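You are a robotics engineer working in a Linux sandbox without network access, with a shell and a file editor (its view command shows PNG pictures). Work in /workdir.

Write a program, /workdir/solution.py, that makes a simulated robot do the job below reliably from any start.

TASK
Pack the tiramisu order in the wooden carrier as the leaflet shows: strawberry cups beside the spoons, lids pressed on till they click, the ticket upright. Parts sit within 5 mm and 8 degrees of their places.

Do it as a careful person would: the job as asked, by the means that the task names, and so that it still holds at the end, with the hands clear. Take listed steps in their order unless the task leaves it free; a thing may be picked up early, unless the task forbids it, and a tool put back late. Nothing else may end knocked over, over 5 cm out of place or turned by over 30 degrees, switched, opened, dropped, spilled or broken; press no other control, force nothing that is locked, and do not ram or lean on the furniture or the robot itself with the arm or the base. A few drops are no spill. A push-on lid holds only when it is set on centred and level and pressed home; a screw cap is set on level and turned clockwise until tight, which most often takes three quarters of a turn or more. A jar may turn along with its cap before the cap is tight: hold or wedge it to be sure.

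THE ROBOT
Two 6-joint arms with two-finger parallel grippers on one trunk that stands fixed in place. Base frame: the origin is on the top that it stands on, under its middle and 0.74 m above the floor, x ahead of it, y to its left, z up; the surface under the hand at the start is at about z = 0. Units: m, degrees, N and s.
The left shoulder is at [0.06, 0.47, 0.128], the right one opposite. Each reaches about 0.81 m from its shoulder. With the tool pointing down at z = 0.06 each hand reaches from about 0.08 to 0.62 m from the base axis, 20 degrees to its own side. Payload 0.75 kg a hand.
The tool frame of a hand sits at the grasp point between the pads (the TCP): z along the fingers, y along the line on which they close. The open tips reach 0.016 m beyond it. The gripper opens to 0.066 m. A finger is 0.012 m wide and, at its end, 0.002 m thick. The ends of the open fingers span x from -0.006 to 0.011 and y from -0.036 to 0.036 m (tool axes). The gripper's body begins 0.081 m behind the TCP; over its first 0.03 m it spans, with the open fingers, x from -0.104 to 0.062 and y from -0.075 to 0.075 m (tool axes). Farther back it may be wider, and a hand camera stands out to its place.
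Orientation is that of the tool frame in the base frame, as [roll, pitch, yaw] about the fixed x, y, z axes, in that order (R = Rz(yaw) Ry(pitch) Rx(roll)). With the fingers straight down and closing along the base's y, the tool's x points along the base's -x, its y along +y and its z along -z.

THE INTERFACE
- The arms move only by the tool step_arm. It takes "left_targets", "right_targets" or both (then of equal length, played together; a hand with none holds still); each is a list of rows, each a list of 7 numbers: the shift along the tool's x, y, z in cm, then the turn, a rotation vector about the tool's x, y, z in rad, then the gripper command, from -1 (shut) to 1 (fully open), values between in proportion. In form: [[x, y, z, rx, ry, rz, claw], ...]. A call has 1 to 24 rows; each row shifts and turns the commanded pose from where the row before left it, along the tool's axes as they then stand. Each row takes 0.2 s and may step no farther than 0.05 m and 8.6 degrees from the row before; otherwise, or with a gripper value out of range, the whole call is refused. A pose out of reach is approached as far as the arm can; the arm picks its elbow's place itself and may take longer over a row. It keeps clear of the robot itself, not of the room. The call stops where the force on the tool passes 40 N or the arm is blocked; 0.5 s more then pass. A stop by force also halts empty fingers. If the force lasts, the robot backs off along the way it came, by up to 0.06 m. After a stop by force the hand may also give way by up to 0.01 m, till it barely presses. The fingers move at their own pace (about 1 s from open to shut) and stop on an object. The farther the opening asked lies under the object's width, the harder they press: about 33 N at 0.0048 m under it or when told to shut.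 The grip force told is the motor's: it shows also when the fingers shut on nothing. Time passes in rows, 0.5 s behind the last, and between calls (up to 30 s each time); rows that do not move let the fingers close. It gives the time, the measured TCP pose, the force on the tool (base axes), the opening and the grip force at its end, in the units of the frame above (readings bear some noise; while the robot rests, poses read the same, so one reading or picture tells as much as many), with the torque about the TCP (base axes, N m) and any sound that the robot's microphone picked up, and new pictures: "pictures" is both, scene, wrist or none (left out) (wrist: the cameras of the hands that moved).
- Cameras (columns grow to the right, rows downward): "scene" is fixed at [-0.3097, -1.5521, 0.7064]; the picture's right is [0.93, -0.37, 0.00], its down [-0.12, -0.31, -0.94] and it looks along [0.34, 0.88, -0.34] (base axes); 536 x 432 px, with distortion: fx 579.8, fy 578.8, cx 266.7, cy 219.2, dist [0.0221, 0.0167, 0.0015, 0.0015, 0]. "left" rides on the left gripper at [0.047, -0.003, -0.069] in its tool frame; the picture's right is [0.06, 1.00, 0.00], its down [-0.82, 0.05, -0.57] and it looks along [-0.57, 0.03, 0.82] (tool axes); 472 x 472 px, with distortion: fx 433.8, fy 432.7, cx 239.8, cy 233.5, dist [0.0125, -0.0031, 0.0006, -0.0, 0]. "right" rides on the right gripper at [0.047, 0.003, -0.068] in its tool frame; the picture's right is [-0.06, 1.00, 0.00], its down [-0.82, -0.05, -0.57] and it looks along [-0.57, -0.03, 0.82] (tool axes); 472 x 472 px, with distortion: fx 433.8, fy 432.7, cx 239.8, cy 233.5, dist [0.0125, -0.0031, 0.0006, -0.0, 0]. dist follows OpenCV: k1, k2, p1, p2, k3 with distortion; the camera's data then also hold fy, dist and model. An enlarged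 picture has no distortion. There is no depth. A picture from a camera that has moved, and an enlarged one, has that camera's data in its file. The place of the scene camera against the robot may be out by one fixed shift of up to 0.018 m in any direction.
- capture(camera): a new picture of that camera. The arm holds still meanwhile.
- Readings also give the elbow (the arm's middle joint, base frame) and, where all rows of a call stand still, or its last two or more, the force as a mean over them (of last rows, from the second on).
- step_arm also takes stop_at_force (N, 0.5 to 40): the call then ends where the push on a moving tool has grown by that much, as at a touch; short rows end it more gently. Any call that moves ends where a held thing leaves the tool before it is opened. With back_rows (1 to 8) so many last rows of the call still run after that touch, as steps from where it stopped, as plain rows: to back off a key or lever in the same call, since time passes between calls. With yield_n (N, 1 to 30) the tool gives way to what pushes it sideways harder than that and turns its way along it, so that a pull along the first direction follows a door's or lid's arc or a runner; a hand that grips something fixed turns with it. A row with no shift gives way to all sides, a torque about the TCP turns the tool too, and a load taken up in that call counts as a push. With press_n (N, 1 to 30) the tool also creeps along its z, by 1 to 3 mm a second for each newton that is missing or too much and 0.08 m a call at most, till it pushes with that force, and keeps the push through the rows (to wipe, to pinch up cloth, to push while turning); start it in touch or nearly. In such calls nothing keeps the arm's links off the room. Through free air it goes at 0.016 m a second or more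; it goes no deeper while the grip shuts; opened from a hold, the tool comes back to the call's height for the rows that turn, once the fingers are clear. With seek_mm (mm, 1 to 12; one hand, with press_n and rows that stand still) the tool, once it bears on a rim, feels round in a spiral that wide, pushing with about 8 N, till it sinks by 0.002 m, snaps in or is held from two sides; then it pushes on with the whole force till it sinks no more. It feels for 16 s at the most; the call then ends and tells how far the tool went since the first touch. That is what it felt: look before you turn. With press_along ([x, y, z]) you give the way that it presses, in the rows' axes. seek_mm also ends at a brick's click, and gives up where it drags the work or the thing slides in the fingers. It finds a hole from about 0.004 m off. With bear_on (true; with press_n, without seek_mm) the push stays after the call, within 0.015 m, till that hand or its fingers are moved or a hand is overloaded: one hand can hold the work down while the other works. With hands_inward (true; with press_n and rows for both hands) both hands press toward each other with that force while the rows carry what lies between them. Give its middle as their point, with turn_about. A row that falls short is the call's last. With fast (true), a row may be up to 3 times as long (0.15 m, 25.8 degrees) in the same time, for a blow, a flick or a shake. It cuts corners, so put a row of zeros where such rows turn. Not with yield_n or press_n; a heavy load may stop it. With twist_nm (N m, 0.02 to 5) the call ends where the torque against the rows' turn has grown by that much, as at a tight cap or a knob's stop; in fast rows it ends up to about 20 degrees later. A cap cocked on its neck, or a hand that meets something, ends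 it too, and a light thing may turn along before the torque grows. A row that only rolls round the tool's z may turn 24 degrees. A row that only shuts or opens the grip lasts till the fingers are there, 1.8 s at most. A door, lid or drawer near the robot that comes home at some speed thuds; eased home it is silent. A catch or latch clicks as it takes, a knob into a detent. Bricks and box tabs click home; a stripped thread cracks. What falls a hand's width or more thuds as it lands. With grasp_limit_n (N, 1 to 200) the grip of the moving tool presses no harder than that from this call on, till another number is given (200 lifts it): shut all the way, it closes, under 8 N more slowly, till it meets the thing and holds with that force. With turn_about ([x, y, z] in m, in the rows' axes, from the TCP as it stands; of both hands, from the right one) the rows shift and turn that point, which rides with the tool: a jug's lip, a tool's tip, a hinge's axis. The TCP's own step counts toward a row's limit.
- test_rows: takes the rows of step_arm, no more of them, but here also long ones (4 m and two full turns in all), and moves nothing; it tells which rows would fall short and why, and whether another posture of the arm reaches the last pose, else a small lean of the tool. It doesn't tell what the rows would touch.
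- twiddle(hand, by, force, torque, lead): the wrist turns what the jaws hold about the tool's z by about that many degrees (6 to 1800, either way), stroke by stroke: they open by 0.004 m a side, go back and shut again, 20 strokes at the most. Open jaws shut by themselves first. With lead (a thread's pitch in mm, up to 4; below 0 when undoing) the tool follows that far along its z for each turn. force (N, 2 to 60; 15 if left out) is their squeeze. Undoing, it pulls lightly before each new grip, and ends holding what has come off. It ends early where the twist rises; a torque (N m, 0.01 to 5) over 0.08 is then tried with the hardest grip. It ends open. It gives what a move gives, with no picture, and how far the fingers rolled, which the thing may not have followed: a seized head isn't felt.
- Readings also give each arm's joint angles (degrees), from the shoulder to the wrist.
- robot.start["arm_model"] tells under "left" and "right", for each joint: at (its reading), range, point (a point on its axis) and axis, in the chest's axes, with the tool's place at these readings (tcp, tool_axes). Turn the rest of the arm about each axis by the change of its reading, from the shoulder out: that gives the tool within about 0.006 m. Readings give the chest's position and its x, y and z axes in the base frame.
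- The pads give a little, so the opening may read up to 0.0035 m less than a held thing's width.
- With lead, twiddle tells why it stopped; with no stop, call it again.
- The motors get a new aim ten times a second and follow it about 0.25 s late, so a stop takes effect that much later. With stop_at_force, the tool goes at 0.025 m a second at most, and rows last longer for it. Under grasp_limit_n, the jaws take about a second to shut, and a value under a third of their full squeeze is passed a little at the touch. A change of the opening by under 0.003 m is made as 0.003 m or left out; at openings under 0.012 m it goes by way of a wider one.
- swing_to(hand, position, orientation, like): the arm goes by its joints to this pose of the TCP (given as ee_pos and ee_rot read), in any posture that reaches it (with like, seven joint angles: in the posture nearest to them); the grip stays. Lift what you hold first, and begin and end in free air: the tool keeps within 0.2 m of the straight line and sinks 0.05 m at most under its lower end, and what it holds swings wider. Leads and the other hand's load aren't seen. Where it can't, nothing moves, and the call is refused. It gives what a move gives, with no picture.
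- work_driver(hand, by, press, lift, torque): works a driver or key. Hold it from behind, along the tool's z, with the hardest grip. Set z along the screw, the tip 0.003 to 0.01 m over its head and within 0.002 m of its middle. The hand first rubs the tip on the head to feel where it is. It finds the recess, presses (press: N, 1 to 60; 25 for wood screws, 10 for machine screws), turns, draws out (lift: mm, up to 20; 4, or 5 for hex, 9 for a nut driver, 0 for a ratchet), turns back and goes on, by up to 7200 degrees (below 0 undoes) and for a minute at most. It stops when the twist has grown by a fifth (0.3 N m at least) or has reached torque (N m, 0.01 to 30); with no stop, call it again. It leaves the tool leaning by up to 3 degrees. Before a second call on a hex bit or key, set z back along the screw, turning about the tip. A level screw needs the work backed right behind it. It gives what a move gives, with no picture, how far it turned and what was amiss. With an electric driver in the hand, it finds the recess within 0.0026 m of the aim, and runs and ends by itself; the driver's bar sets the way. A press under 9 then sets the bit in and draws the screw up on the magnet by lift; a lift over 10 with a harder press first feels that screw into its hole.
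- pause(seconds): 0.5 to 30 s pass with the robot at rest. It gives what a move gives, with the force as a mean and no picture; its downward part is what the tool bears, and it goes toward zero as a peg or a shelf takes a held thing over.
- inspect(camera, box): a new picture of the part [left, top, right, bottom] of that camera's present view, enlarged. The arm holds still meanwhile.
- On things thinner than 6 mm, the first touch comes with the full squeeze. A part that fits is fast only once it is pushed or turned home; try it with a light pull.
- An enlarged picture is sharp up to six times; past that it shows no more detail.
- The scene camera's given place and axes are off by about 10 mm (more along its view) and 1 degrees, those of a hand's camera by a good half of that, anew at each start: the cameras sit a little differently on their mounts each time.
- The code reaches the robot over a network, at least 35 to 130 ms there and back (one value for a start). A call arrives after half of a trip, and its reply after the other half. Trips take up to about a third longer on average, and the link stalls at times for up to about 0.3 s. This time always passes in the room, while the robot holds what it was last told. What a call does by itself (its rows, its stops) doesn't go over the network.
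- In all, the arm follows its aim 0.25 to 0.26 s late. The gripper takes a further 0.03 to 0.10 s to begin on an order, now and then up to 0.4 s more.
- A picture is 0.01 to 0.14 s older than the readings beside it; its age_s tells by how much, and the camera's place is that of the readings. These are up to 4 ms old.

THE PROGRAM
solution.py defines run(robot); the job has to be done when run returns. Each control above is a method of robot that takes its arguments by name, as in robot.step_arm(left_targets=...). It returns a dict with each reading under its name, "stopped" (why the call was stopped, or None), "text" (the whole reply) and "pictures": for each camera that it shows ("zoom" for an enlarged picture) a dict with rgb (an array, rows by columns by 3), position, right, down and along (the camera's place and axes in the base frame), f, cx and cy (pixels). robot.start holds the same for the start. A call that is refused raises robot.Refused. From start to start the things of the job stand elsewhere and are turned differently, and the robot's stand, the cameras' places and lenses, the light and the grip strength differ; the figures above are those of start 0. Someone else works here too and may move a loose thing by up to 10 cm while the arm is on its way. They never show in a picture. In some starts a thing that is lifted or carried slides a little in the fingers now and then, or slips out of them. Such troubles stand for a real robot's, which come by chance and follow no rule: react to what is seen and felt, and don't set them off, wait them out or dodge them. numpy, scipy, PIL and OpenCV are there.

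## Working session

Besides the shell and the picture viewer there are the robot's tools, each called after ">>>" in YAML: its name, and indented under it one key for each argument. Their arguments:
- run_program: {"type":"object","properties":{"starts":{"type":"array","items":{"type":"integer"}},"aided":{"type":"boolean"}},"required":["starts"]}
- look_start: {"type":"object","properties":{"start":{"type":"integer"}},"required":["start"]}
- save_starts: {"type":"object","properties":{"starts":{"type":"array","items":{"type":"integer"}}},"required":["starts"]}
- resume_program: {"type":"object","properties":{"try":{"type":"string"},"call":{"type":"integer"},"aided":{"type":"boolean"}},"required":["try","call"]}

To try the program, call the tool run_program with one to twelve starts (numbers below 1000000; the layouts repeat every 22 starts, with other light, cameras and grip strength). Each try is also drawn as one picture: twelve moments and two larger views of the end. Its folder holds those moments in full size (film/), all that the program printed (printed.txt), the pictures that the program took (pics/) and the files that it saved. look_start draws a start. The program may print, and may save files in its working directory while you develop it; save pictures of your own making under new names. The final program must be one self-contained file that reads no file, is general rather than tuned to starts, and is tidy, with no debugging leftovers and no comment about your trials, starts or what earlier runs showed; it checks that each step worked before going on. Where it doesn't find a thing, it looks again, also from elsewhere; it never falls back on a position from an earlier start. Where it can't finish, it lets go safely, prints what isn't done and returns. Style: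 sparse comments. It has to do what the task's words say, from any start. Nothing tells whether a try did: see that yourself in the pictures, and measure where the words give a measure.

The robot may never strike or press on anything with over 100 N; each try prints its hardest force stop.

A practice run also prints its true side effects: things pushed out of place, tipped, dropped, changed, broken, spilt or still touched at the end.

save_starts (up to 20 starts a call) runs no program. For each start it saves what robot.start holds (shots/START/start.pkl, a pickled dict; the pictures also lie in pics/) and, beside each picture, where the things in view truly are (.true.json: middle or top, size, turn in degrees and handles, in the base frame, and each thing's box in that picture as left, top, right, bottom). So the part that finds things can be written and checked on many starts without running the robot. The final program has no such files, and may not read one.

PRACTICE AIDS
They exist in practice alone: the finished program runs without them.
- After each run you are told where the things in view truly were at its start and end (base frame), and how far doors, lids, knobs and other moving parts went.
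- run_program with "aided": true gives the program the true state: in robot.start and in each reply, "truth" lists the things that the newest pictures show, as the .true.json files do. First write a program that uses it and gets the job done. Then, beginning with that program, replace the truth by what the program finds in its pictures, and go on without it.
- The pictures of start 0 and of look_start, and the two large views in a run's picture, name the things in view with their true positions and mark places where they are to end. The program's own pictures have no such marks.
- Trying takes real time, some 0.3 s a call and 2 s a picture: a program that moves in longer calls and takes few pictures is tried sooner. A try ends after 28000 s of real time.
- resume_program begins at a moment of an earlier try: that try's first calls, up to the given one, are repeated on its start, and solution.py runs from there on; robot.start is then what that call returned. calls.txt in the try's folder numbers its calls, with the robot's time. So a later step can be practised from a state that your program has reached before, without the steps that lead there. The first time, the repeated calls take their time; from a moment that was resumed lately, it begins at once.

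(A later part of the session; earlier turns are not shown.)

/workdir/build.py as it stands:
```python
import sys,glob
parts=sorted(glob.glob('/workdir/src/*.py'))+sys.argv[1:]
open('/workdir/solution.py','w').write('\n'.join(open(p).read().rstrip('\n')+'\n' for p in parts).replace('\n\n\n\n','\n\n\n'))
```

```bash
cd /workdir; cat src/e_room.py src/f_survey.py
```

```text
# ---------------------------------------------------------------- clearance

def distance(solid, points, round_=False):
    """Signed distance from points to a box, or to the upright cylinder in it."""
    half = (solid[1] - solid[0]) / 2
    away = np.abs(points - solid.mean(0))
    if round_:
        away = np.stack([np.hypot(away[..., 0], away[..., 1]), away[..., 2]], -1)
        half = half[1:]
    away = away - half
    return np.linalg.norm(np.maximum(away, 0), axis=-1) + np.minimum(away.max(-1), 0)


def balls(solid, radius, pitch):
    """Spheres (x, y, z, r) that fill a box."""
    radius = min(radius, (solid[1] - solid[0]).min() / 2)
    axes = [np.linspace(low + radius, high - radius, int(np.ceil((high - low - 2 * radius - 1e-6) / pitch)) + 1)
            for low, high in solid.T]
    return np.array([(*p, radius) for p in itertools.product(*axes)])


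LINK = 48 * MM
HAND_SOLIDS = [box(28, 64, -18, 18, -95, -58), box(-45, 64, -76, 76, -112, -81), box(-105, -45, -45, 45, -150, -81),
               box(-45, 40, -45, 45, -215, -112)]
HAND_BALLS = np.vstack([balls(solid, 16 * MM, 24 * MM) for solid in HAND_SOLIDS])
FINGER_BALLS = np.vstack([
    balls(box(max(-3.5 - 0.42 * h, -40), min(8.5 + 0.2 * h, 22), 0, 2 * r, 17 - h - r, 17 - h + r), r * MM,
          max(4, 1.3 * r) * MM)
    for h, r in ((h, min(1 + 0.22 * h, 15)) for h in (1, 4, 8, 13, 19, 26, 35, 46, 59, 74, 90))])


def hand_balls(width):
    one = FINGER_BALLS + [0, width / 2, 0, 0]
    return np.vstack([one, one * [1, -1, 1, 1], HAND_BALLS])


def hand_solids(width):
    half = width / 2 / MM
    return HAND_SOLIDS + [
        np.sort(box(-4 - 0.42 * h, 9 + 0.2 * h, half, half + 2 + 0.44 * h, 17 - h, 27 - h) * [1, side, 1], axis=0)
        for h in range(10, 101, 10) for side in (-1, 1)]


def part_balls(kind, G):
    if kind.round:
        radius, top = kind.solids[0][1, 1:]
        rim = np.vstack([circle(radius - 5 * MM, z, 16)[0] for z in np.arange(5 * MM, top, 10 * MM)])
        spheres = np.c_[rim, np.full(len(rim), 5 * MM)]
    else:
        spheres = np.vstack([balls(solid, 6 * MM, 14 * MM) for solid in kind.solids])
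    return np.c_[carry(G, spheres[:, :3]), spheres[:, 3]]


def forearm(arm, T):
    """An arm's forearm and elbow as an obstacle, with its tool at T."""
    _, axes, elbow, _ = arm.frames(arm.angles(T))
    half = LINK / MM
    return ([box(-half, half, -half, half, -half, arm.fore / MM + half)], True,
            pose(elbow, np.c_[np.cross(axes[2], axes[3]), axes[2], axes[3]]))


def clearance(arm, poses, spheres, obstacles, floor=0.0):
    """For each tool pose, the least gap from the forearm and the spheres on the tool to the obstacles."""
    points = spheres[:, :3] @ poses[:, :3, :3].transpose(0, 2, 1) + poses[:, None, :3, 3]
    _, _, elbow, wrist = arm.frames(arm.angles(poses))
    points = np.hstack([points, np.linspace(elbow, wrist, 9, axis=1)])
    radii = np.r_[spheres[:, 3], [LINK] * 9]
    gap = points[..., 2] - floor
    for solids, round_, T in obstacles:
        local = carry(inv(T), points)
        near = distance(np.array([np.min(solids, (0, 1)), np.max(solids, (0, 1))]), local) - radii < 0.04
        for solid in solids if near.any() else ():
            gap[near] = np.minimum(gap[near], distance(solid, local[near], round_))
    return np.minimum((gap - radii).min(1), 0.04)


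def sweep(A, B, axis, long_way):
    """Poses from A to B on an arc round an upright axis, keeping a load level."""
    share = np.linspace(0, 1, 25)
    a, b = (complex(*(T[:2, 3] - axis[:2])) for T in (A, B))
    ground = np.linspace(abs(a), abs(b), 25) * np.exp(1j * (np.angle(a) + share * np.angle(b / a)))
    spin = np.angle(complex(*B[:2, 1]) / complex(*A[:2, 1]))
    spin -= long_way * np.sign(spin) * 2 * np.pi
    poses = blend(A, flat(0, 0, -spin) @ B, share)
    points = np.c_[ground.real + axis[0], ground.imag + axis[1], poses[:, 2, 3]]
    return pose(points, about(2, share * spin) @ poses[:, :3, :3])


def facing(arm, target, heading, tilt, range_):
    """Tool pose that has the target at this range, in the part of the picture that is free of the fingers."""
    T = downward((0, 0, 0), heading, tilt)
    return shifted(T, target - carry(T @ arm.mount, unit(np.array([0, -0.1, 1])) * range_))


def outlook(arm, radius, z, tilt, azimuth):
    heading = np.sign(arm.shoulder[1]) * azimuth * DEG
    return downward(np.r_[arm.shoulder[:2] + radius * about(2, heading)[:2, 0], z], heading, tilt * DEG)


# radius round the shoulder, height, tilt and azimuth (below 0: inward)
PARKED = (0.15, 0.26, -20, -5)
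OUTLOOKS = [(0.27, 0.31, -10, azimuth) for azimuth in (-86, -58, -30, -2)] + [(0.15, 0.26, -20, -65), PARKED]


class Thing:
    def __init__(self, kind):
        self.kind, self.T = kind, None
        self.base, self.seat = None, None  # the rack or carrier that it sits in, and its pose there

    @property
    def middle(self):
        return carry(self.T, UP * self.kind.height)


class Room:
    """The arms and the things on the table."""

    def __init__(self, robot):
        self.robot = robot
        self.left, self.right = self.arms = [Arm(robot, hand) for hand in HANDS]
        self.left.partner, self.right.partner = self.right, self.left
        self.things = [Thing(kind) for kind in [CARRIER, LEAFLET, RACK] + ORDER]
        self.carrier, self.leaflet, self.rack = self.things[:3]
        self.fixed = [([box(-55, 55, -55, 55, 0, 600)], True, pose())]
        for arm in self.arms:
            self.fixed.append(([box(-105, 105, -105, 105, 0, 8), box(-70, 70, -70, 70, 0, 165)], True,
                               flat(*arm.shoulder[:2])))

    def all_of(self, *kinds):
        return [thing for thing in self.things if thing.kind in kinds]

    def standing(self, *skip):
        held = [arm.load for arm in self.arms]
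        return [t for t in self.things if t.T is not None and t not in skip and t not in held]

    def put(self, thing, T, base=None):
        thing.T, thing.base, thing.seat = T, base, base and inv(base.T) @ T
        for other in self.things:
            if other.base is thing:
                other.T = T @ other.seat

    def obstacles(self, arm, *skip, partner_at=None):
        """What an arm must keep clear of, with the other hand where it is or at the poses given."""
        found = self.fixed + [(t.kind.solids, t.kind.round, t.T) for t in self.standing(*skip)]
        other = arm.partner
        for T in [other.tool()] if partner_at is None else partner_at:
            found += [(hand_solids(other.width), False, T), forearm(other, T)]
            if other.load and other.load not in skip:
                found.append((other.load.kind.solids, other.load.kind.round, T @ other.grip))
        return found

    def route(self, arm, goal):
        """A clear joint path to a pose, as low as may be but above whatever stands on the table."""
        start, obstacles, spheres = arm.tool(), self.obstacles(arm), hand_balls(arm.width)
        if arm.load:
            spheres = np.vstack([spheres, part_balls(arm.load.kind, arm.grip)])
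        ends = np.array([start, goal])
        needed = clearance(arm, ends, spheres, obstacles) - 1.5 * MM
        if needed[1] < -2 * MM:
            raise Blocked(f"something is where the {arm.hand} hand should go")
        allowed = max(0.9, arm.strain(arm.angles(ends)).max() + 0.05)
        lowest = (ends[:, 2, 3] - (ends[:, 2, :3] @ spheres[:, :3].T + ends[:, 2:3, 3]).min(1)).max() + 0.072
        best = None
        for lift, pull, way in itertools.product((0, 0.02, 0.04, 0.07, 0.1, 0.15, 0.2), (0, 0.05), range(3)):
            height = max(min(ends[:, 2, 3]), lowest) + lift
            A, B = (shifted(T, np.r_[unit((arm.shoulder - T[:3, 3])[:2]) * pull, max(0, height - T[2, 3])])
                    for T in ends)
            if way == 2:
                across = np.linspace(arm.angles(A), arm.angles(B), 25)
            else:
                across = arm.angles(sweep(A, B, arm.shoulder, way))
            path = np.vstack([arm.angles(blend(start, A, np.linspace(0, 1, 7))), across,
                              arm.angles(blend(B, goal, np.linspace(0, 1, 7)))])
            if arm.strain(path).max() > allowed or np.abs(np.diff(path, axis=0)).max() > 25 * DEG:
                continue
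            poses = arm.tool(path)
            # near either end the gap may be as small as it is there
            along = np.linalg.norm(poses[:, None, :3, 3] - ends[:, :3, 3], axis=2)
            least = np.minimum((needed + 0.15 * along).min(1), 0.018)
            spare = (clearance(arm, poses, spheres, obstacles) - least).min()
            if spare >= 0:
                return path
            if best is None or spare > best[0]:
                best = spare, path
        if best is None or best[0] < -0.008:
            raise Blocked(f"the {arm.hand} arm has no clear way")
        return best[1]

    def travel(self, arm, goal):
        if not arm.load and arm.claw < 1:
            arm.fingers(OPEN)
        for _ in range(3):
            if np.abs(arm.angles(goal) - arm.q).max() < 0.7 * DEG or arm.follow(self.route(arm, goal))[1]:
                return
        raise Trouble(f"the {arm.hand} arm is held up")

    def park(self, arm):
        if np.abs(arm.angles(outlook(arm, *PARKED)) - arm.q).max() > 12 * DEG:
            self.travel(arm, outlook(arm, *PARKED))

    def vantages(self, arm, target, ranges, *skip, partner_at=None):
        """Easy, clear tool poses from which the camera sees a point."""
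        azimuth = np.arctan2(*(target - arm.shoulder)[1::-1])
        poses = np.array([facing(arm, target, azimuth + turn * DEG, tilt * DEG, range_) for range_ in ranges
                          for turn in range(-90, 91, 15) for tilt in (-25, -12, 0, 12, 25, 38)])
        poses = poses[arm.strain(arm.angles(poses)) < 0.72]
        for solids, _, T in self.obstacles(arm, *skip, partner_at=partner_at):
            eyes = carry(inv(T), (poses @ arm.mount)[:, :3, 3])
            poses = poses[~hides(solids, carry(inv(T), target), eyes, 0.0)]
        gaps = clearance(arm, poses, hand_balls(OPEN), self.obstacles(arm, partner_at=partner_at), 0.05)
        return poses[gaps > 0.03]

    def look(self, arm):
        return View(self.robot.capture(camera=arm.hand)["pictures"][arm.hand], arm)

# ---------------------------------------------------------------- finding things

STILL = spread(2, 2, 0.1, 0.1, 0.1, 1.5)
ROUGH = spread(12, 12, 0.1, 0.1, 0.1, 6)
TABLE = ((0.0, 0.66), (-0.62, 0.68))


def sight(room, view, thing, T, cov, doubt=None):
    """Fits a thing near the pose T. The fit's T is where it is as that arm reckons."""
    arm, back = view.arm, inv(view.camera)
    M = back @ T
    cov = cov + seen_from(arm.mount @ M, arm.doubt if doubt is None else doubt)
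    size = np.abs(np.array(thing.kind.solids)).max() / 2
    sigma = np.sqrt(np.diag(cov))
    reach = 2.5 * np.hypot(sigma[:3].max(), size * sigma[3:].max()) * view.f[0] / np.linalg.norm(M[:3, 3])
    screens = [(solids, back @ P) for solids, _, P in room.obstacles(arm, thing, room.leaflet)]
    if arm.load not in (None, thing):
        screens.append((arm.load.kind.solids, inv(arm.mount) @ arm.grip))
    fit = Fit(view, thing.kind.shape, M, cov, int(np.clip(reach, 5, 70)), screens)
    fit.T = view.camera @ fit.M
    fit.good = fit.support > 0.6 and fit.count >= 20
    return fit


def upright(fit, kind):
    """The pose on the table of a thing that a fit has found."""
    middle = carry(fit.T, UP * kind.height)
    return flat(*middle[:2], 0 if kind.round else yaw_of(fit.T))


def best_views(views, kind, T, count):
    """The views that show the most of a part's outline, from the nearest."""
    def merit(view):
        M = inv(view.camera) @ T
        here = carry(M, np.reshape([list(itertools.product(*solid.T)) for solid in kind.solids], (-1, 3)))
        shown = (view.shows(view.project(here)) & (here[:, 2] > 0.02)).mean()
        return shown ** 2 / np.linalg.norm(M[:3, 3])
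    return [view for view in sorted(views, key=merit, reverse=True)[:count] if merit(view) > 0]


def plan_view(views, tint, z, xs, ys):
    """The level z seen from above: how much each spot looks like that material, -0.5 to 0.5."""
    points = np.stack([*np.meshgrid(xs, ys), np.full((len(ys), len(xs)), z)], -1).reshape(-1, 3)
    total, weight = np.zeros(len(points)), np.full(len(points), 1e-6)
    for view in views:
        camera = view.camera
        here = carry(inv(camera), points)
        uv = view.project(here)
        w = view.shows(uv) * (here[:, 2] > 0.02) * ((camera[2, 3] - z) / np.linalg.norm(here, axis=1)) ** 4
        total += w * (sample(view.map(tint), uv.reshape(len(ys), len(xs), 2)).ravel() - 0.5)
        weight += w
    return (total / weight).reshape(len(ys), len(xs)).astype(np.float32)


def candidates(views, kind, area, count, pitch=4 * MM):
    """Likely poses of a part in an area, the best first, by its footprint."""
    reach = int(np.abs(np.array(kind.solids)[:, :, :2]).max() * 1.45 / pitch) + 5
    xs, ys = (np.arange(low - reach * pitch, high + reach * pitch, pitch) for low, high in area)
    image = plan_view(views, kind.shape.tint, kind.height, xs, ys)
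    steps = np.arange(-reach, reach + 1) * pitch
    grid = np.stack(np.meshgrid(steps, steps, [0.0]), -1)[:, :, 0]
    outline = [solid * [1, 1, 0] + [[0, 0, -1], [0, 0, 1]] for solid in kind.solids]
    yaws = np.arange(-40, 41, 4) if kind is LEAFLET else np.arange(0, 1 if kind.round else 180, 4)
    scores = []
    for yaw in yaws * DEG:
        away = np.min([distance(solid, grid @ about(2, yaw), kind.round) for solid in outline], axis=0)
        inside, outside = away < -2 * MM, (away > 3 * MM) & (away < 15 * MM)
        template = (inside / inside.sum() - outside / outside.sum()).astype(np.float32)
        scores.append(cv2.matchTemplate(image, template, cv2.TM_CCORR))
    score, which, found = np.max(scores, axis=0), np.argmax(scores, axis=0), []
    while len(found) < count and score.max() > 0.25:
        row, column = np.unravel_index(score.argmax(), score.shape)
        found.append(flat(xs[column + reach], ys[row + reach], yaws[which[row, column]] * DEG))
        cv2.circle(score, (int(column), int(row)), max(10, reach // 2), 0, -1)
    return found


def confirm(room, thing, views, guesses, cov):
    """Takes the guess that the views bear out best as the thing's pose."""
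    kind = thing.kind
    views = best_views(views, kind, guesses[0], 3)
    trials = [[sight(room, view, thing, T, cov) for view in views] for T in guesses]
    fits = max(trials, key=lambda fits: sum(fit.count * fit.support for fit in fits))
    for fit in fits:
        if fit.good and np.linalg.eigvalsh(fit.cov[:2, :2])[-1] < (3 * MM) ** 2:
            T = upright(fit, kind)
            twins = [t for t in room.standing(thing) if t.kind.round and kind.round]
            if all(np.linalg.norm((T - t.T)[:2, 3]) > 0.04 for t in twins):
                room.put(thing, T)
                return True
    return False


def locate(room, thing, views, anywhere=False):
    """Finds a thing that stands on the table: where it was, or near there, or anywhere."""
    kind, area = thing.kind, TABLE
    if thing.T is not None:
        if confirm(room, thing, views, [thing.T], STILL):
            return True
        if not anywhere:
            area = thing.T[:2, 3:] + [-0.13, 0.13]
    for T in candidates(views, kind, area, 10 if kind.round else 4):
        if confirm(room, thing, views, [T @ flat(0, 0, k * np.pi / 2) for k in range(kind.turns)], ROUGH):
            return True
    return False


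def calibrate(arms, fits):
    """Fits both arms' errors to sightings of one part that lies still on the table."""
    count = len(ERROR_SIZES)
    start = np.r_[fits[0].T[:2, 3], yaw_of(fits[0].T)]
    weights = []
    for fit in fits:
        cov = fit.cov + seen_from(fit.view.arm.mount @ fit.M, spread(0.4, 0.4, 0.4, 0.12, 0.12, 0.12))
        weights.append(np.linalg.inv(np.linalg.cholesky(cov)))

    def place(x):
        return flat(*(start + x[2 * count:] * [50 * MM, 50 * MM, 10 * DEG]))

    def misses(x):
        for arm, errors in zip(arms, x[:2 * count].reshape(2, count)):
            arm.errors = errors * ERROR_SIZES
        back = inv(place(x))
        return np.array([weight @ untwist(back @ fit.view.camera @ fit.M) for fit, weight in zip(fits, weights)])

    x = np.concatenate([arm.errors / ERROR_SIZES for arm in arms] + [np.zeros(3)])
    for tolerance in (1e6, 100, 25, 15):
        miss = misses(x)
        trust = 1 / np.sqrt(1 + (miss ** 2).sum(1, keepdims=True) / tolerance)
        J = np.array([((misses(x + step) - miss) * trust).ravel() * 1e3 for step in np.eye(len(x)) * 1e-3]).T
        x = x - np.linalg.solve(J.T @ J + np.eye(len(x)), J.T @ (miss * trust).ravel() + x)
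    return place(x), np.linalg.norm(misses(x), axis=1)


def find_mount(arm, views):
    """Finds the camera's place on the hand from the open fingers, which stay put in its pictures."""
    view = View({**views[0].picture, "rgb": np.mean([view.picture["rgb"] for view in views], axis=0)}, arm)
    view.free[2:-2, 3:-2] = True
    told = arm.mount
    cov = seen_from(inv(told), spread(6, 6, 6, 0.35, 0.35, 0.35))
    fits = [Fit(view, Fingers(view.width), inv(told @ pose(UP * depth * MM)), cov, 70) for depth in (0, -6, 6, -12, 12)]
    best = max(fits, key=lambda fit: fit.support)
    if best.support < 0.6:
        raise Trouble(f"the {arm.hand} camera doesn't show its fingers")
    arm.mount = inv(best.M)
    arm.grey = np.median([view.grey for view in views], axis=0)
    arm.table = np.median([view.table for view in views])
    for view in views:
        view.develop()


def scan(room, arm):
    room.park(arm.partner)
    views = []
    for place in OUTLOOKS:
        room.travel(arm, outlook(arm, *place))
        views.append(room.look(arm))
    return views


def calibrate_on_carrier(room, views):
    carrier = room.carrier
    fits = [fit for fit in (sight(room, view, carrier, carrier.T, STILL) for view in views) if fit.good]
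    if {fit.view.arm for fit in fits} != set(room.arms):
        raise Trouble("the carrier isn't seen by both cameras")
    carrier.T, misses = calibrate(room.arms, fits)
    return misses


def find_rack(room, views):
    """Finds the rack, and which way round it stands by the ticket."""
    rack, (ticket,) = room.rack, room.all_of(TICKET)
    if not locate(room, rack, views):
        return False
    ways = [rack.T, rack.T @ flat(0, 0, np.pi)]
    slot = flat(0, RACK_TICKET * MM, 0, TICKET.height)
    xs = np.arange(-0.02, 0.021, 0.004)
    rack.T = max(ways, key=lambda T: plan_view(views, "yellow", slot[2, 3], *((T @ slot)[:2, 3:] + xs)).sum())
    for thing, y in zip([ticket] + room.all_of(SPOON), (RACK_TICKET,) + RACK_SLOTS):
        room.put(thing, rack.T @ flat(0, y * MM, -np.pi / 2, RACK_FLOOR), rack)
    return True


def understand(room, views):
    """Finds all that the views show."""
    for T in candidates(views, LEAFLET, TABLE, 1):
        room.leaflet.T = T
    find_rack(room, views)
    for thing in room.all_of(ICE, HOLDER, STRAWBERRY, COFFEE, LID):
        locate(room, thing, views)


def survey(room):
    views = []
    for arm in room.arms:
        own = scan(room, arm)
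        find_mount(arm, own)
        views += own
    if not locate(room, room.carrier, views):
        raise Trouble("the carrier isn't found")
    calibrate_on_carrier(room, views)
    for arm in room.arms:
        arm.doubt = spread(3, 3, 3, 0.8, 0.8, 0.8)
    understand(room, views)
    for arm in room.arms[::-1]:
        poses = room.vantages(arm, room.carrier.middle, (0.26, 0.32), room.carrier)
        seen = [view.q for view in views if view.arm is arm]
        for _ in range(5):
            novelty = np.linalg.norm(arm.angles(poses)[:, None] - seen, axis=2).min(1)
            room.travel(arm, poses[novelty.argmax()])
            views.append(room.look(arm))
            seen.append(arm.q)
        room.park(arm)
    calibrate_on_carrier(room, views)
    for arm in room.arms:
        arm.doubt = spread(1.2, 1.2, 1.2, 0.3, 0.3, 0.3)
    understand(room, views)
```

```bash
cd /workdir; cat src/g_plan.py src/h_hand.py src/i_job.py; cat tmp/logger.py tmp/resume.py
```

```text
# ---------------------------------------------------------------- choosing grips

class Hold:
    """A way to take a part; lengths in mm."""

    def __init__(self, headings, height, depth, width, opening, squeeze, back=0, cost=0.0):
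        self.headings = np.array(headings) * DEG  # of the tool in the part's frame
        self.height, self.back = height * MM, back * MM  # of the grip on the part
        self.pad = np.array([2 * MM, 0, TIP - depth * MM])  # of the grip on the tool
        self.width, self.opening, self.squeeze, self.cost = width * MM, opening * MM, squeeze, cost
        self.turns = pose(np.zeros((len(headings), 3)), about(2, self.headings - self.headings[0]))

    def grasps(self, tilt):
        point = about(2, self.headings[0]) @ [-self.back, 0, self.height + 4 * MM * abs(np.sin(tilt))]
        return self.turns @ downward(point, self.headings[0], tilt) @ pose(-self.pad)


ANY = range(0, 360, 15)
CUP_HOLD = Hold(ANY, 57, 13, 51, 66, 10)
HOLDS = {ICE: [Hold((0, 180), 15, 5, 36, 58, 20)], HOLDER: [Hold((0, 180), 46, 10, 4, 26, 20)],
         STRAWBERRY: [CUP_HOLD], COFFEE: [CUP_HOLD], LID: [Hold(ANY, 7, 4, 56, 66, 10)],
         SPOON: [Hold((90, 270), 84, 9, 2, 22, 20), Hold((0, 180), 82, 7, 17, 36, 15, cost=0.8)],
         TICKET: [Hold((0, 180), 74, 9, 1.5, 22, 20), Hold((0, 180), 74, 9, 1.5, 22, 20, back=20, cost=0.3)]}
# how high over its seat a part meets its opening, and how well centred it must be there (mm)
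ENTRY = {ICE: (8, 0.7), HOLDER: (9, 0.5), STRAWBERRY: (29, 1.5), COFFEE: (29, 1.5), LID: (7, 0.8),
         SPOON: (31, 0.6), TICKET: (20, 0.5)}
TILTS = np.arange(-48, 49, 8) * DEG


def effort(room, arm, poses, thing, opening):
    """How awkward each tool pose is for taking or leaving a thing; infinite where it can't be had."""
    q = arm.angles(poses)
    strain = np.maximum(arm.strain(q), arm.strain(arm.angles(raised(poses, 0.045))))
    cost = np.where(strain < 0.97, 3 * np.maximum(strain - 0.4, 0) ** 2, np.inf)
    cost += 0.2 * (q[:, 5] / np.pi) ** 2 + 0.6 * (1 + poses[:, 2, 2])
    cost += 2 * np.maximum(0, -poses[:, 1, 3] * np.sign(arm.shoulder[1]))
    ok = np.isfinite(cost)
    gap = clearance(arm, poses[ok], hand_balls(opening), room.obstacles(arm, thing, partner_at=[]), -1)
    cost[ok] += np.where(gap > 0.5 * MM, np.maximum(1 - gap / 0.012, 0) ** 2, np.inf)
    return cost


def turn_cost(kind, angle):
    """The ticket should keep its printed side the way the leaflet shows."""
    return (kind is TICKET) * 0.6 * (1 - np.cos(angle))


def plan(room, thing, source, target):
    """The cost, arm, hold and grasp of the best way to carry a thing between two poses in one go."""
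    best = np.inf, None, None, None
    for arm, hold, tilt in itertools.product(room.arms, HOLDS[thing.kind], TILTS):
        grasps = hold.grasps(tilt)
        cost = hold.cost + effort(room, arm, source @ grasps, thing, hold.opening)
        if cost.min() < best[0]:
            turning = turn_cost(thing.kind, hold.headings[:, None] - hold.headings)
            cost += (effort(room, arm, target @ grasps, thing, hold.opening) + turning).min(1)
            if cost.min() < best[0]:
                best = cost.min(), arm, hold, grasps[cost.argmin()]
    return best


def best_turn(room, arm, target):
    """Of the turns in which the held thing looks the same, the easiest one at the target."""
    thing, hold = arm.load, arm.hold
    cost = effort(room, arm, target @ hold.turns @ inv(arm.grip), thing, hold.opening)
    cost += turn_cost(thing.kind, hold.headings - hold.headings[0])
    if np.isinf(cost.min()):
        raise Trouble(f"the {thing.kind.name} can't be brought to its place")
    return hold.turns[cost.argmin()]


def seats(kind):
    """Where parts of a kind belong, in the carrier's frame."""
    holes = [flat(x * MM, y * MM, 0, FLOOR) for x, y in HOLES]
    return {ICE: [pose(UP * FLOOR)], HOLDER: [pose(UP * LEDGE)], STRAWBERRY: holes[:2], COFFEE: holes[2:],
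            LID: [raised(hole, LID_SEAT) for hole in holes],
            SPOON: [flat(110.15 * MM, y * MM, 0, SPOON_FLOOR) for y in SPOON_SLOTS[::-1]],
            TICKET: [flat(0, 102 * MM, 0, TICKET_FLOOR)]}[kind]

# ---------------------------------------------------------------- handling

RIGID = spread(0.2, 0.2, 0.2, 0.05, 0.05, 0.05)
LEANING = spread(2, 2, 0.3, 2.5, 2.5, 2)
SLID = spread(3, 0.4, 3, 0.8, 4, 0.8)
FLAT = (SPOON, TICKET)


def watch(room, arm, target, *skip, partner_at=None, face=None, steep=0.75):
    """Brings a camera to where it sees a point well, and the face with that normal."""
    poses = room.vantages(arm, target, (0.24, 0.28, 0.33, 0.4), *skip, partner_at=partner_at)
    rays = target - (poses @ arm.mount)[:, :3, 3]
    q = arm.angles(poses)
    cost = 6 * np.linalg.norm(rays, axis=1) + arm.strain(q) + 0.3 * q[:, 5] ** 2 / 4 + 0.1 * np.abs(q - arm.q).sum(1)
    cost += 2 * np.abs(unit(rays)[:, 2] + steep) if face is None else -2.5 * np.abs(unit(rays) @ face)
    for T in poses[np.argsort(cost)[:6]]:
        try:
            return room.travel(arm, T)
        except Blocked:
            continue
    raise Blocked(f"the {arm.hand} camera has no place to look from")


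def regard(room, arm, view):
    """Measures how the held thing sits in the fingers; returns how uncertain that is."""
    thing, pad = arm.load, pose(arm.hold.pad)
    for scale in (1, 9):
        cov = seen_from(inv(pad) @ arm.grip, SLID * np.sqrt(np.outer(*[[scale, 1, scale, 1, scale, 1]] * 2)))
        if thing.kind is SPOON and arm.hold.width > 0.01:
            cov += spread(0, 0, 0, 0, 0, 4)
        fit = sight(room, view, thing, arm.tool(view.q) @ arm.grip, cov, RIGID)
        if fit.edged > 0.6 and fit.support > 0.3 and fit.count >= 12:
            arm.grip = arm.mount @ fit.M
            return fit.cov
    return cov


def pick(room, arm, thing, hold, grasp):
    gate = np.max(thing.kind.solids, (0, 1))[2] - hold.height + TIP - hold.pad[2] + 2 * MM
    room.travel(arm, raised(thing.T @ grasp, gate + 0.016))
    fit = sight(room, room.look(arm), thing, thing.T, LEANING if thing.base else STILL)
    if not fit.good:
        raise Trouble(f"the {thing.kind.name} isn't where it was")
    if hold.opening < OPEN:
        arm.fingers(hold.opening)
    if arm.descend(fit.T @ grasp, hold.pad, gate, 1.5 * MM) < 3 * MM:
        arm.fingers(0, grasp_limit_n=hold.squeeze)
    if not max(hold.width / 4, hold.width - 6 * MM) < arm.width < hold.width + 2.5 * MM:
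        withdraw(arm, hold)
        raise Trouble(f"the fingers missed the {thing.kind.name}")
    grip = inv(arm.tool()) @ fit.T
    arm.load, arm.hold, arm.grip = thing, hold, shifted(grip, [0, -carry(grip, UP * hold.height)[1], 0])
    arm.glide(raised(arm.tool(), 0.04), 0.012)
    regard(room, arm, room.look(arm))


def align(room, arm):
    """Looks with both cameras; returns the carrier's pose as the arm reckons and corrects the grip to it."""
    thing, carrier, view = arm.load, room.carrier, room.look(arm)
    loose = regard(room, arm, view)
    own = sight(room, view, carrier, carrier.T, RIGID)
    W, cov = (own.T, own.cov) if own.good else (carrier.T, seen_from(inv(arm.tool()) @ carrier.T, arm.doubt))
    view = room.look(arm.partner)
    base = sight(room, view, carrier, carrier.T, RIGID)
    if base.good:
        relative = inv(W) @ arm.tool() @ arm.grip
        seen = sight(room, view, thing, base.T @ relative, loose + seen_from(relative, cov), RIGID)
        if seen.good:
            arm.grip = inv(arm.tool()) @ W @ inv(base.T) @ seen.T
    return W


def lower(arm, target):
    """Lowers the held thing into its opening; False if it comes to bear on the rim."""
    entry, within = np.array(ENTRY[arm.load.kind]) * MM
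    if arm.descend(target @ inv(arm.grip), arm.grip[:3, 3], entry, within) < 4 * MM:
        return True
    arm.glide(raised(target, entry + 10 * MM) @ inv(arm.grip), 0.01)
    return False


def withdraw(arm, hold):
    arm.load = None
    arm.fingers(hold.opening)
    arm.glide(raised(arm.tool(), 0.04), 0.012)


def approach(room, arm, down, rise):
    """Brings the tool that high over a pose, or nearer to the shoulder where that is out of easy reach."""
    inward = np.r_[unit((arm.shoulder - down[:3, 3])[:2]), 0]
    poses = np.array([shifted(down, UP * rise + inward * pull) for pull in np.arange(0, 0.1, 0.015)])
    room.travel(arm, poses[np.argmax(arm.strain(arm.angles(poses)) < 0.85)])


def place(room, arm, seat):
    thing, carrier = arm.load, room.carrier
    seat = seat @ best_turn(room, arm, carrier.T @ seat)
    hover = max(ENTRY[thing.kind][0] * MM, 0.04 - seat[2, 3]) + 0.014
    down = carrier.T @ seat @ inv(arm.grip)
    approach(room, arm, down, max(hover, 0.08 - seat[2, 3]))
    face = down[:3, 1] if thing.kind in FLAT else None
    watch(room, arm.partner, carry(carrier.T @ seat, UP * hover), carrier, thing, face=face,
          partner_at=[arm.tool(), down, raised(down, hover)])
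    arm.glide(raised(down, hover))
    arm.clicked = False
    for _ in range(6):
        if lower(arm, align(room, arm) @ seat):
            room.put(thing, carrier.T @ seat, carrier)
            return withdraw(arm, arm.hold)
    raise Trouble(f"the {thing.kind.name} won't go in")


def put_back(room, arm):
    """Returns the held thing to where it was taken from."""
    thing, hold = arm.load, arm.hold
    target = thing.T @ best_turn(room, arm, thing.T)
    approach(room, arm, target @ inv(arm.grip), 0.045)
    regard(room, arm, room.look(arm))
    arm.descend(target @ inv(arm.grip), arm.grip[:3, 3], 0.025 if thing.base else 0.005, MM)
    withdraw(arm, hold)


def press_on(arm, lid):
    """Presses a lid home with the shut fingertips."""
    tip = np.array([2.6 * MM, 0, TIP])
    goal = shifted(arm.tool(), carry(lid.T, UP * 15 * MM) - carry(arm.tool(), tip))
    arm.fingers(0, grasp_limit_n=10)
    arm.descend(goal, tip, 0.008, 2.5 * MM)
    arm.press(tip)
    arm.glide(raised(goal, 0.04))
    return arm.clicked

# ---------------------------------------------------------------- the job

def overview(room, point, *skip, steep=0.9):
    """A picture of a point and its surroundings, from above."""
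    for arm in sorted(room.arms, key=lambda arm: np.linalg.norm(arm.shoulder - point)):
        try:
            room.park(arm.partner)
            watch(room, arm, point, *skip, steep=steep)
            return room.look(arm)
        except Blocked:
            continue
    raise Blocked("neither camera has a place to look from")


def search(room, thing):
    """Makes sure where a loose thing and its neighbours stand, looking further afield if need be."""
    views = []
    if thing.T is not None:
        middle = thing.middle
        for shift in (0, 0), (-0.08, 0), (0, 0.08), (0, -0.08), (0.08, 0):
            try:
                views.append(overview(room, middle + np.r_[shift, 0], thing))
            except Blocked:
                continue
            if locate(room, thing, views):
                for other in room.standing(thing):
                    if other.kind in ORDER and not other.base and np.linalg.norm(other.middle - middle) < 0.2:
                        locate(room, other, views)
                return
    for arm in room.arms:
        views += scan(room, arm)
        if locate(room, thing, views, anywhere=True):
            return
    raise Trouble(f"the {thing.kind.name} isn't found")


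def measure(room, view, things):
    """Measures where things sit in the carrier; returns those that are seen."""
    carrier, seen = room.carrier, []
    base = sight(room, view, carrier, carrier.T, RIGID)
    for thing in things if base.good else ():
        cov = LEANING if thing.kind in FLAT else spread(2.5, 2.5, 0.3, 0.3, 0.3, 1)
        fit = sight(room, view, thing, base.T @ thing.seat, cov, RIGID)
        if fit.good:
            room.put(thing, carrier.T @ inv(base.T) @ fit.T, carrier)
            seen.append(thing)
    return seen


def seated(room, arm, thing):
    """Looks whether a thing sits where it was put, and where the open cups stand now."""
    watch(room, arm, thing.middle, thing, room.carrier, steep=0.9)
    cups = [cup for cup in room.all_of(STRAWBERRY, COFFEE) if cup.base and cup is not thing]
    return thing in measure(room, room.look(arm), [thing] + cups * (thing.kind not in FLAT))


def recover(room, trouble):
    for arm in room.arms:
        if arm.load and isinstance(trouble, Slipped):
            thing, arm.load = arm.load, None
            if thing.kind not in FLAT:
                room.put(thing, flat(*(arm.tool() @ arm.grip)[:2, 3], yaw_of(arm.tool() @ arm.grip)))
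            arm.glide(raised(arm.tool(), 0.03), 0.012)
        elif arm.load:
            put_back(room, arm)


def bring(room, thing, seat):
    if not thing.base:
        search(room, thing)
    _, arm, hold, grasp = plan(room, thing, thing.T, room.carrier.T @ seat)
    if not arm:
        raise Trouble(f"the {thing.kind.name} can't be brought to its place")
    room.park(arm.partner)
    pick(room, arm, thing, hold, grasp)
    place(room, arm, seat)
    if thing.kind is LID and not press_on(arm, thing):
        print("the lid didn't click")
    seated(room, arm, thing)


def pack(room, kind, seat):
    things = [thing for thing in room.all_of(kind) if thing.base is not room.carrier]
    thing = min(things, key=lambda t: np.inf if t.T is None else plan(room, t, t.T, room.carrier.T @ seat)[0])
    if kind is LID:
        cup = min(room.all_of(STRAWBERRY, COFFEE), key=lambda cup: np.linalg.norm((cup.seat - seat)[:2, 3]))
        seat = flat(*cup.seat[:2, 3], 0, seat[2, 3])
    for attempt in range(3):
        try:
            return bring(room, thing, seat)
        except Trouble as trouble:
            if attempt == 2:
                raise
            recover(room, trouble)


def run(robot):
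    room = Room(robot)
    survey(room)
    for kind in (ICE, HOLDER, STRAWBERRY, COFFEE, LID, SPOON, TICKET):
        done = sum(thing.base is room.carrier for thing in room.all_of(kind))
        for seat in seats(kind)[done:]:
            pack(room, kind, seat)
    for arm in room.arms:
        room.park(arm)

import pickle as _pk, sys as _sys, traceback as _tb, time as _time
_U=np.repeat([1000,1/DEG],3)
class _S: states={}; log=[]; fits=[]; t=0; truth={}; n=0
class _Log:
    def __init__(s, robot):
        s._r=robot; s.start=robot.start; s.Refused=robot.Refused; _S.log=[('start',{},s._slim(robot.start))]
    def _slim(s,r):
        r=dict(r); r['pictures']={k:{**p,'rgb':cv2.imencode('.png',np.ascontiguousarray(p['rgb']))[1]} for k,p in r.get('pictures',{}).items()}; return r
    def __getattr__(s,name):
        def call(**k):
            r=getattr(s._r,name)(**k); _S.log.append((name,k,s._slim(r))); _S.t=r.get('t',_S.t)
            odd={a:b for a,b in r.items() if b is not None and not isinstance(b,np.ndarray) and a not in ('t','text','pictures','truth','stopped','stops so far') and not a.startswith('stopped') and not a.startswith(('left_','right_','chest','left joints','right joints'))}
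            if r.get('stopped') or (odd and name!='capture'): _p('!!',name,r.get('stopped'),odd)
            return r
        return call
def _p(*a): print('%4d %5.0f'%(len(_S.log)-1,_S.t),*a)
_vi=View.__init__
def _view(s,picture,arm): s.i=len(_S.log)-1; _vi(s,picture,arm)
View.__init__=_view
_sight=sight
def sight(room,view,thing,T,cov,doubt=None):
    f=_sight(room,view,thing,T,cov,doubt); a=view.arm
    _S.fits.append(dict(i=view.i,hand=a.hand,q=view.q,width=view.width,mount=a.mount,errors=a.errors,grey=a.grey,table=a.table,kind=thing.kind.name,guess=f.guess,prior=f.prior,reach=f.reach,behind=f.behind,M=f.M,support=f.support,count=f.count,good=f.good))
    if _S.n:
        tr=_S.log[view.i][2].get('truth'); e=''
        if tr:
            tr=tr['things'] if isinstance(tr,dict) else tr; c=carry(f.T,np.mean([np.min(thing.kind.solids,(0,1)),np.max(thing.kind.solids,(0,1))],0)*([0,0,1] if thing.kind is not CARRIER else 1))
            t=min(tr,key=lambda t:np.linalg.norm(t['centre']-c),default=None)
            if t: e='tru %s y%.0f t%s'%((c-t['centre'])*1e3,wrap(yaw_of(f.T)-t['yaw']*DEG)/DEG,t['tilt'])
        _p('   fit#%d'%(len(_S.fits)-1),a.hand[0],thing.kind.name[:6],'OK' if f.good else 'BAD','%.2f/%.2f'%(f.support,f.edged),f.count,untwist(inv(T)@f.T)*_U,e)
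    return f
_desc=Arm.descend; _corr=Arm.correct
def _de(s,goal,point,gate,within):
    tr=[]
    def co(s,e,p): r=_corr(s,e,p); tr.append(s.error(goal,point)*_U); return r
    Arm.correct=co; tr.append(s.error(goal,point)*_U)
    try: r=_desc(s,goal,point,gate,within)
    finally: Arm.correct=_corr
    _p('   descend gate %.0f:'%(gate*1e3),' '.join('%.1f/%.1f'%(-e[2],np.hypot(*e[:2])) for e in tr),tr[-1][3:],np.array(_S.log[-1][2].get(s.hand+'_wrist_force',0))); return r
Arm.descend=_de
_fing=Arm.fingers
def _fi(s,w,**k):
    r=_fing(s,w,**k)
    if w==0: _p('   shut %.1f F %s'%(s.width*1e3,r[s.hand+'_finger_force']))
    return r
Arm.fingers=_fi
_prs=Arm.press
def _pr(s,point):
    n=len(_S.log); T=s.tool(); _prs(s,point); _p('   press',*[np.array(r[2][s.hand+'_wrist_force']).round().astype(int) for r in _S.log[n:]],s.error(T,point)*_U)
Arm.press=_pr
def _wrap(name):
    f=globals()[name]
    def g(*a,**k):
        _p(name,*[x.hand if isinstance(x,Arm) else x.kind.name if isinstance(x,Thing) else x.name if isinstance(x,Kind) else '' for x in a],*(['tilt %.0f w%.0f'%(-np.arcsin(a[4][2,0])/DEG,a[3].width*1e3)] if name=='pick' else []))
        if name=='pack': _S.states[len(_S.log)-1]=_state(a[0])
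        try: r=f(*a,**k)
        except Trouble as e: _p(name,'TROUBLE',e); raise
        if name=='survey': _S.n=1; _S.room=a[0]; _p('carrier',a[0].carrier.T[:2,3],yaw_of(a[0].carrier.T)/DEG,[t.kind.name for t in a[0].things if t.T is None])
        if isinstance(r,(bool,np.bool_)): _p(' ',name,'->',r)
        return r
    globals()[name]=g
for _n in ('survey','pack','pick','place','lower','hand_over','seated','search','put_back','recover','press_on'):
    if _n in globals(): _wrap(_n)
def _state(R):
    ix=lambda t: None if t is None else R.things.index(t)
    return _pk.dumps(dict(arms=[{k:v for k,v in vars(a).items() if k not in ('robot','partner','load','hold')} for a in R.arms],things=[{**{k:v for k,v in vars(t).items() if k not in ('kind','base')},'base':ix(t.base)} for t in R.things]))
_run=run
def run(robot):
    np.set_printoptions(suppress=True,precision=1,linewidth=200,floatmode='fixed')
    r=_Log(robot); out=_sys.stdout; _sys.stdout=open('out.txt','w',buffering=1); t0=_time.time()
    try: _run(r)
    except BaseException:
        print(_tb.format_exc()); print(_tb.format_exc()[-300:],file=out)
    finally:
        _p('end, real %.0f s'%(_time.time()-t0)); _sys.stdout=out; _pk.dump(_S.log,open('log.pkl','wb')); _pk.dump(_S.fits,open('fits.pkl','wb')); _pk.dump(_S.states,open('states.pkl','wb'))
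# usage: resume.py RUN CALL [extra.py]; builds a solution that goes on from the state saved at that call
import sys,pickle,glob,base64,subprocess
d=sorted(glob.glob('/workdir/runs/'+sys.argv[1]))[-1]; S=pickle.load(open(d+'/states.pkl','rb')); print(d,list(S))
st=pickle.load(open(d+'/log.pkl','rb'))[0][2]
open('/workdir/tmp/state.py','w').write(f'''
import pickle as _pk, base64 as _b
_ST=_pk.loads(_b.b64decode({base64.b64encode(S[int(sys.argv[2])])!r})); _S0=_pk.loads(_b.b64decode({base64.b64encode(pickle.dumps({k:v for k,v in st.items() if k not in ('truth','pictures')}|{'pictures':{k:{a:b for a,b in p.items() if a!='rgb'} for k,p in st['pictures'].items()}}))!r}))
_ri=Room.__init__
def _init(R,robot):
    robot.start=dict(_S0); _ri(R,robot); _S.log[0]=('start',{{}},{{**_S0,'pictures':{{k:{{**p,'rgb':cv2.imencode('.png',np.zeros((4,4,3),np.uint8))[1]}} for k,p in _S0['pictures'].items()}}}})
    for a,s in zip(R.arms,_ST['arms']): vars(a).update(s)
    for t,s in zip(R.things,_ST['things']): vars(t).update(s); t.base=None if s['base'] is None else R.things[s['base']]
Room.__init__=_init
def survey(room): pass
''')
subprocess.run(['python3','/workdir/build.py','/workdir/tmp/state.py',*sys.argv[3:],'/workdir/tmp/logger.py'])
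```

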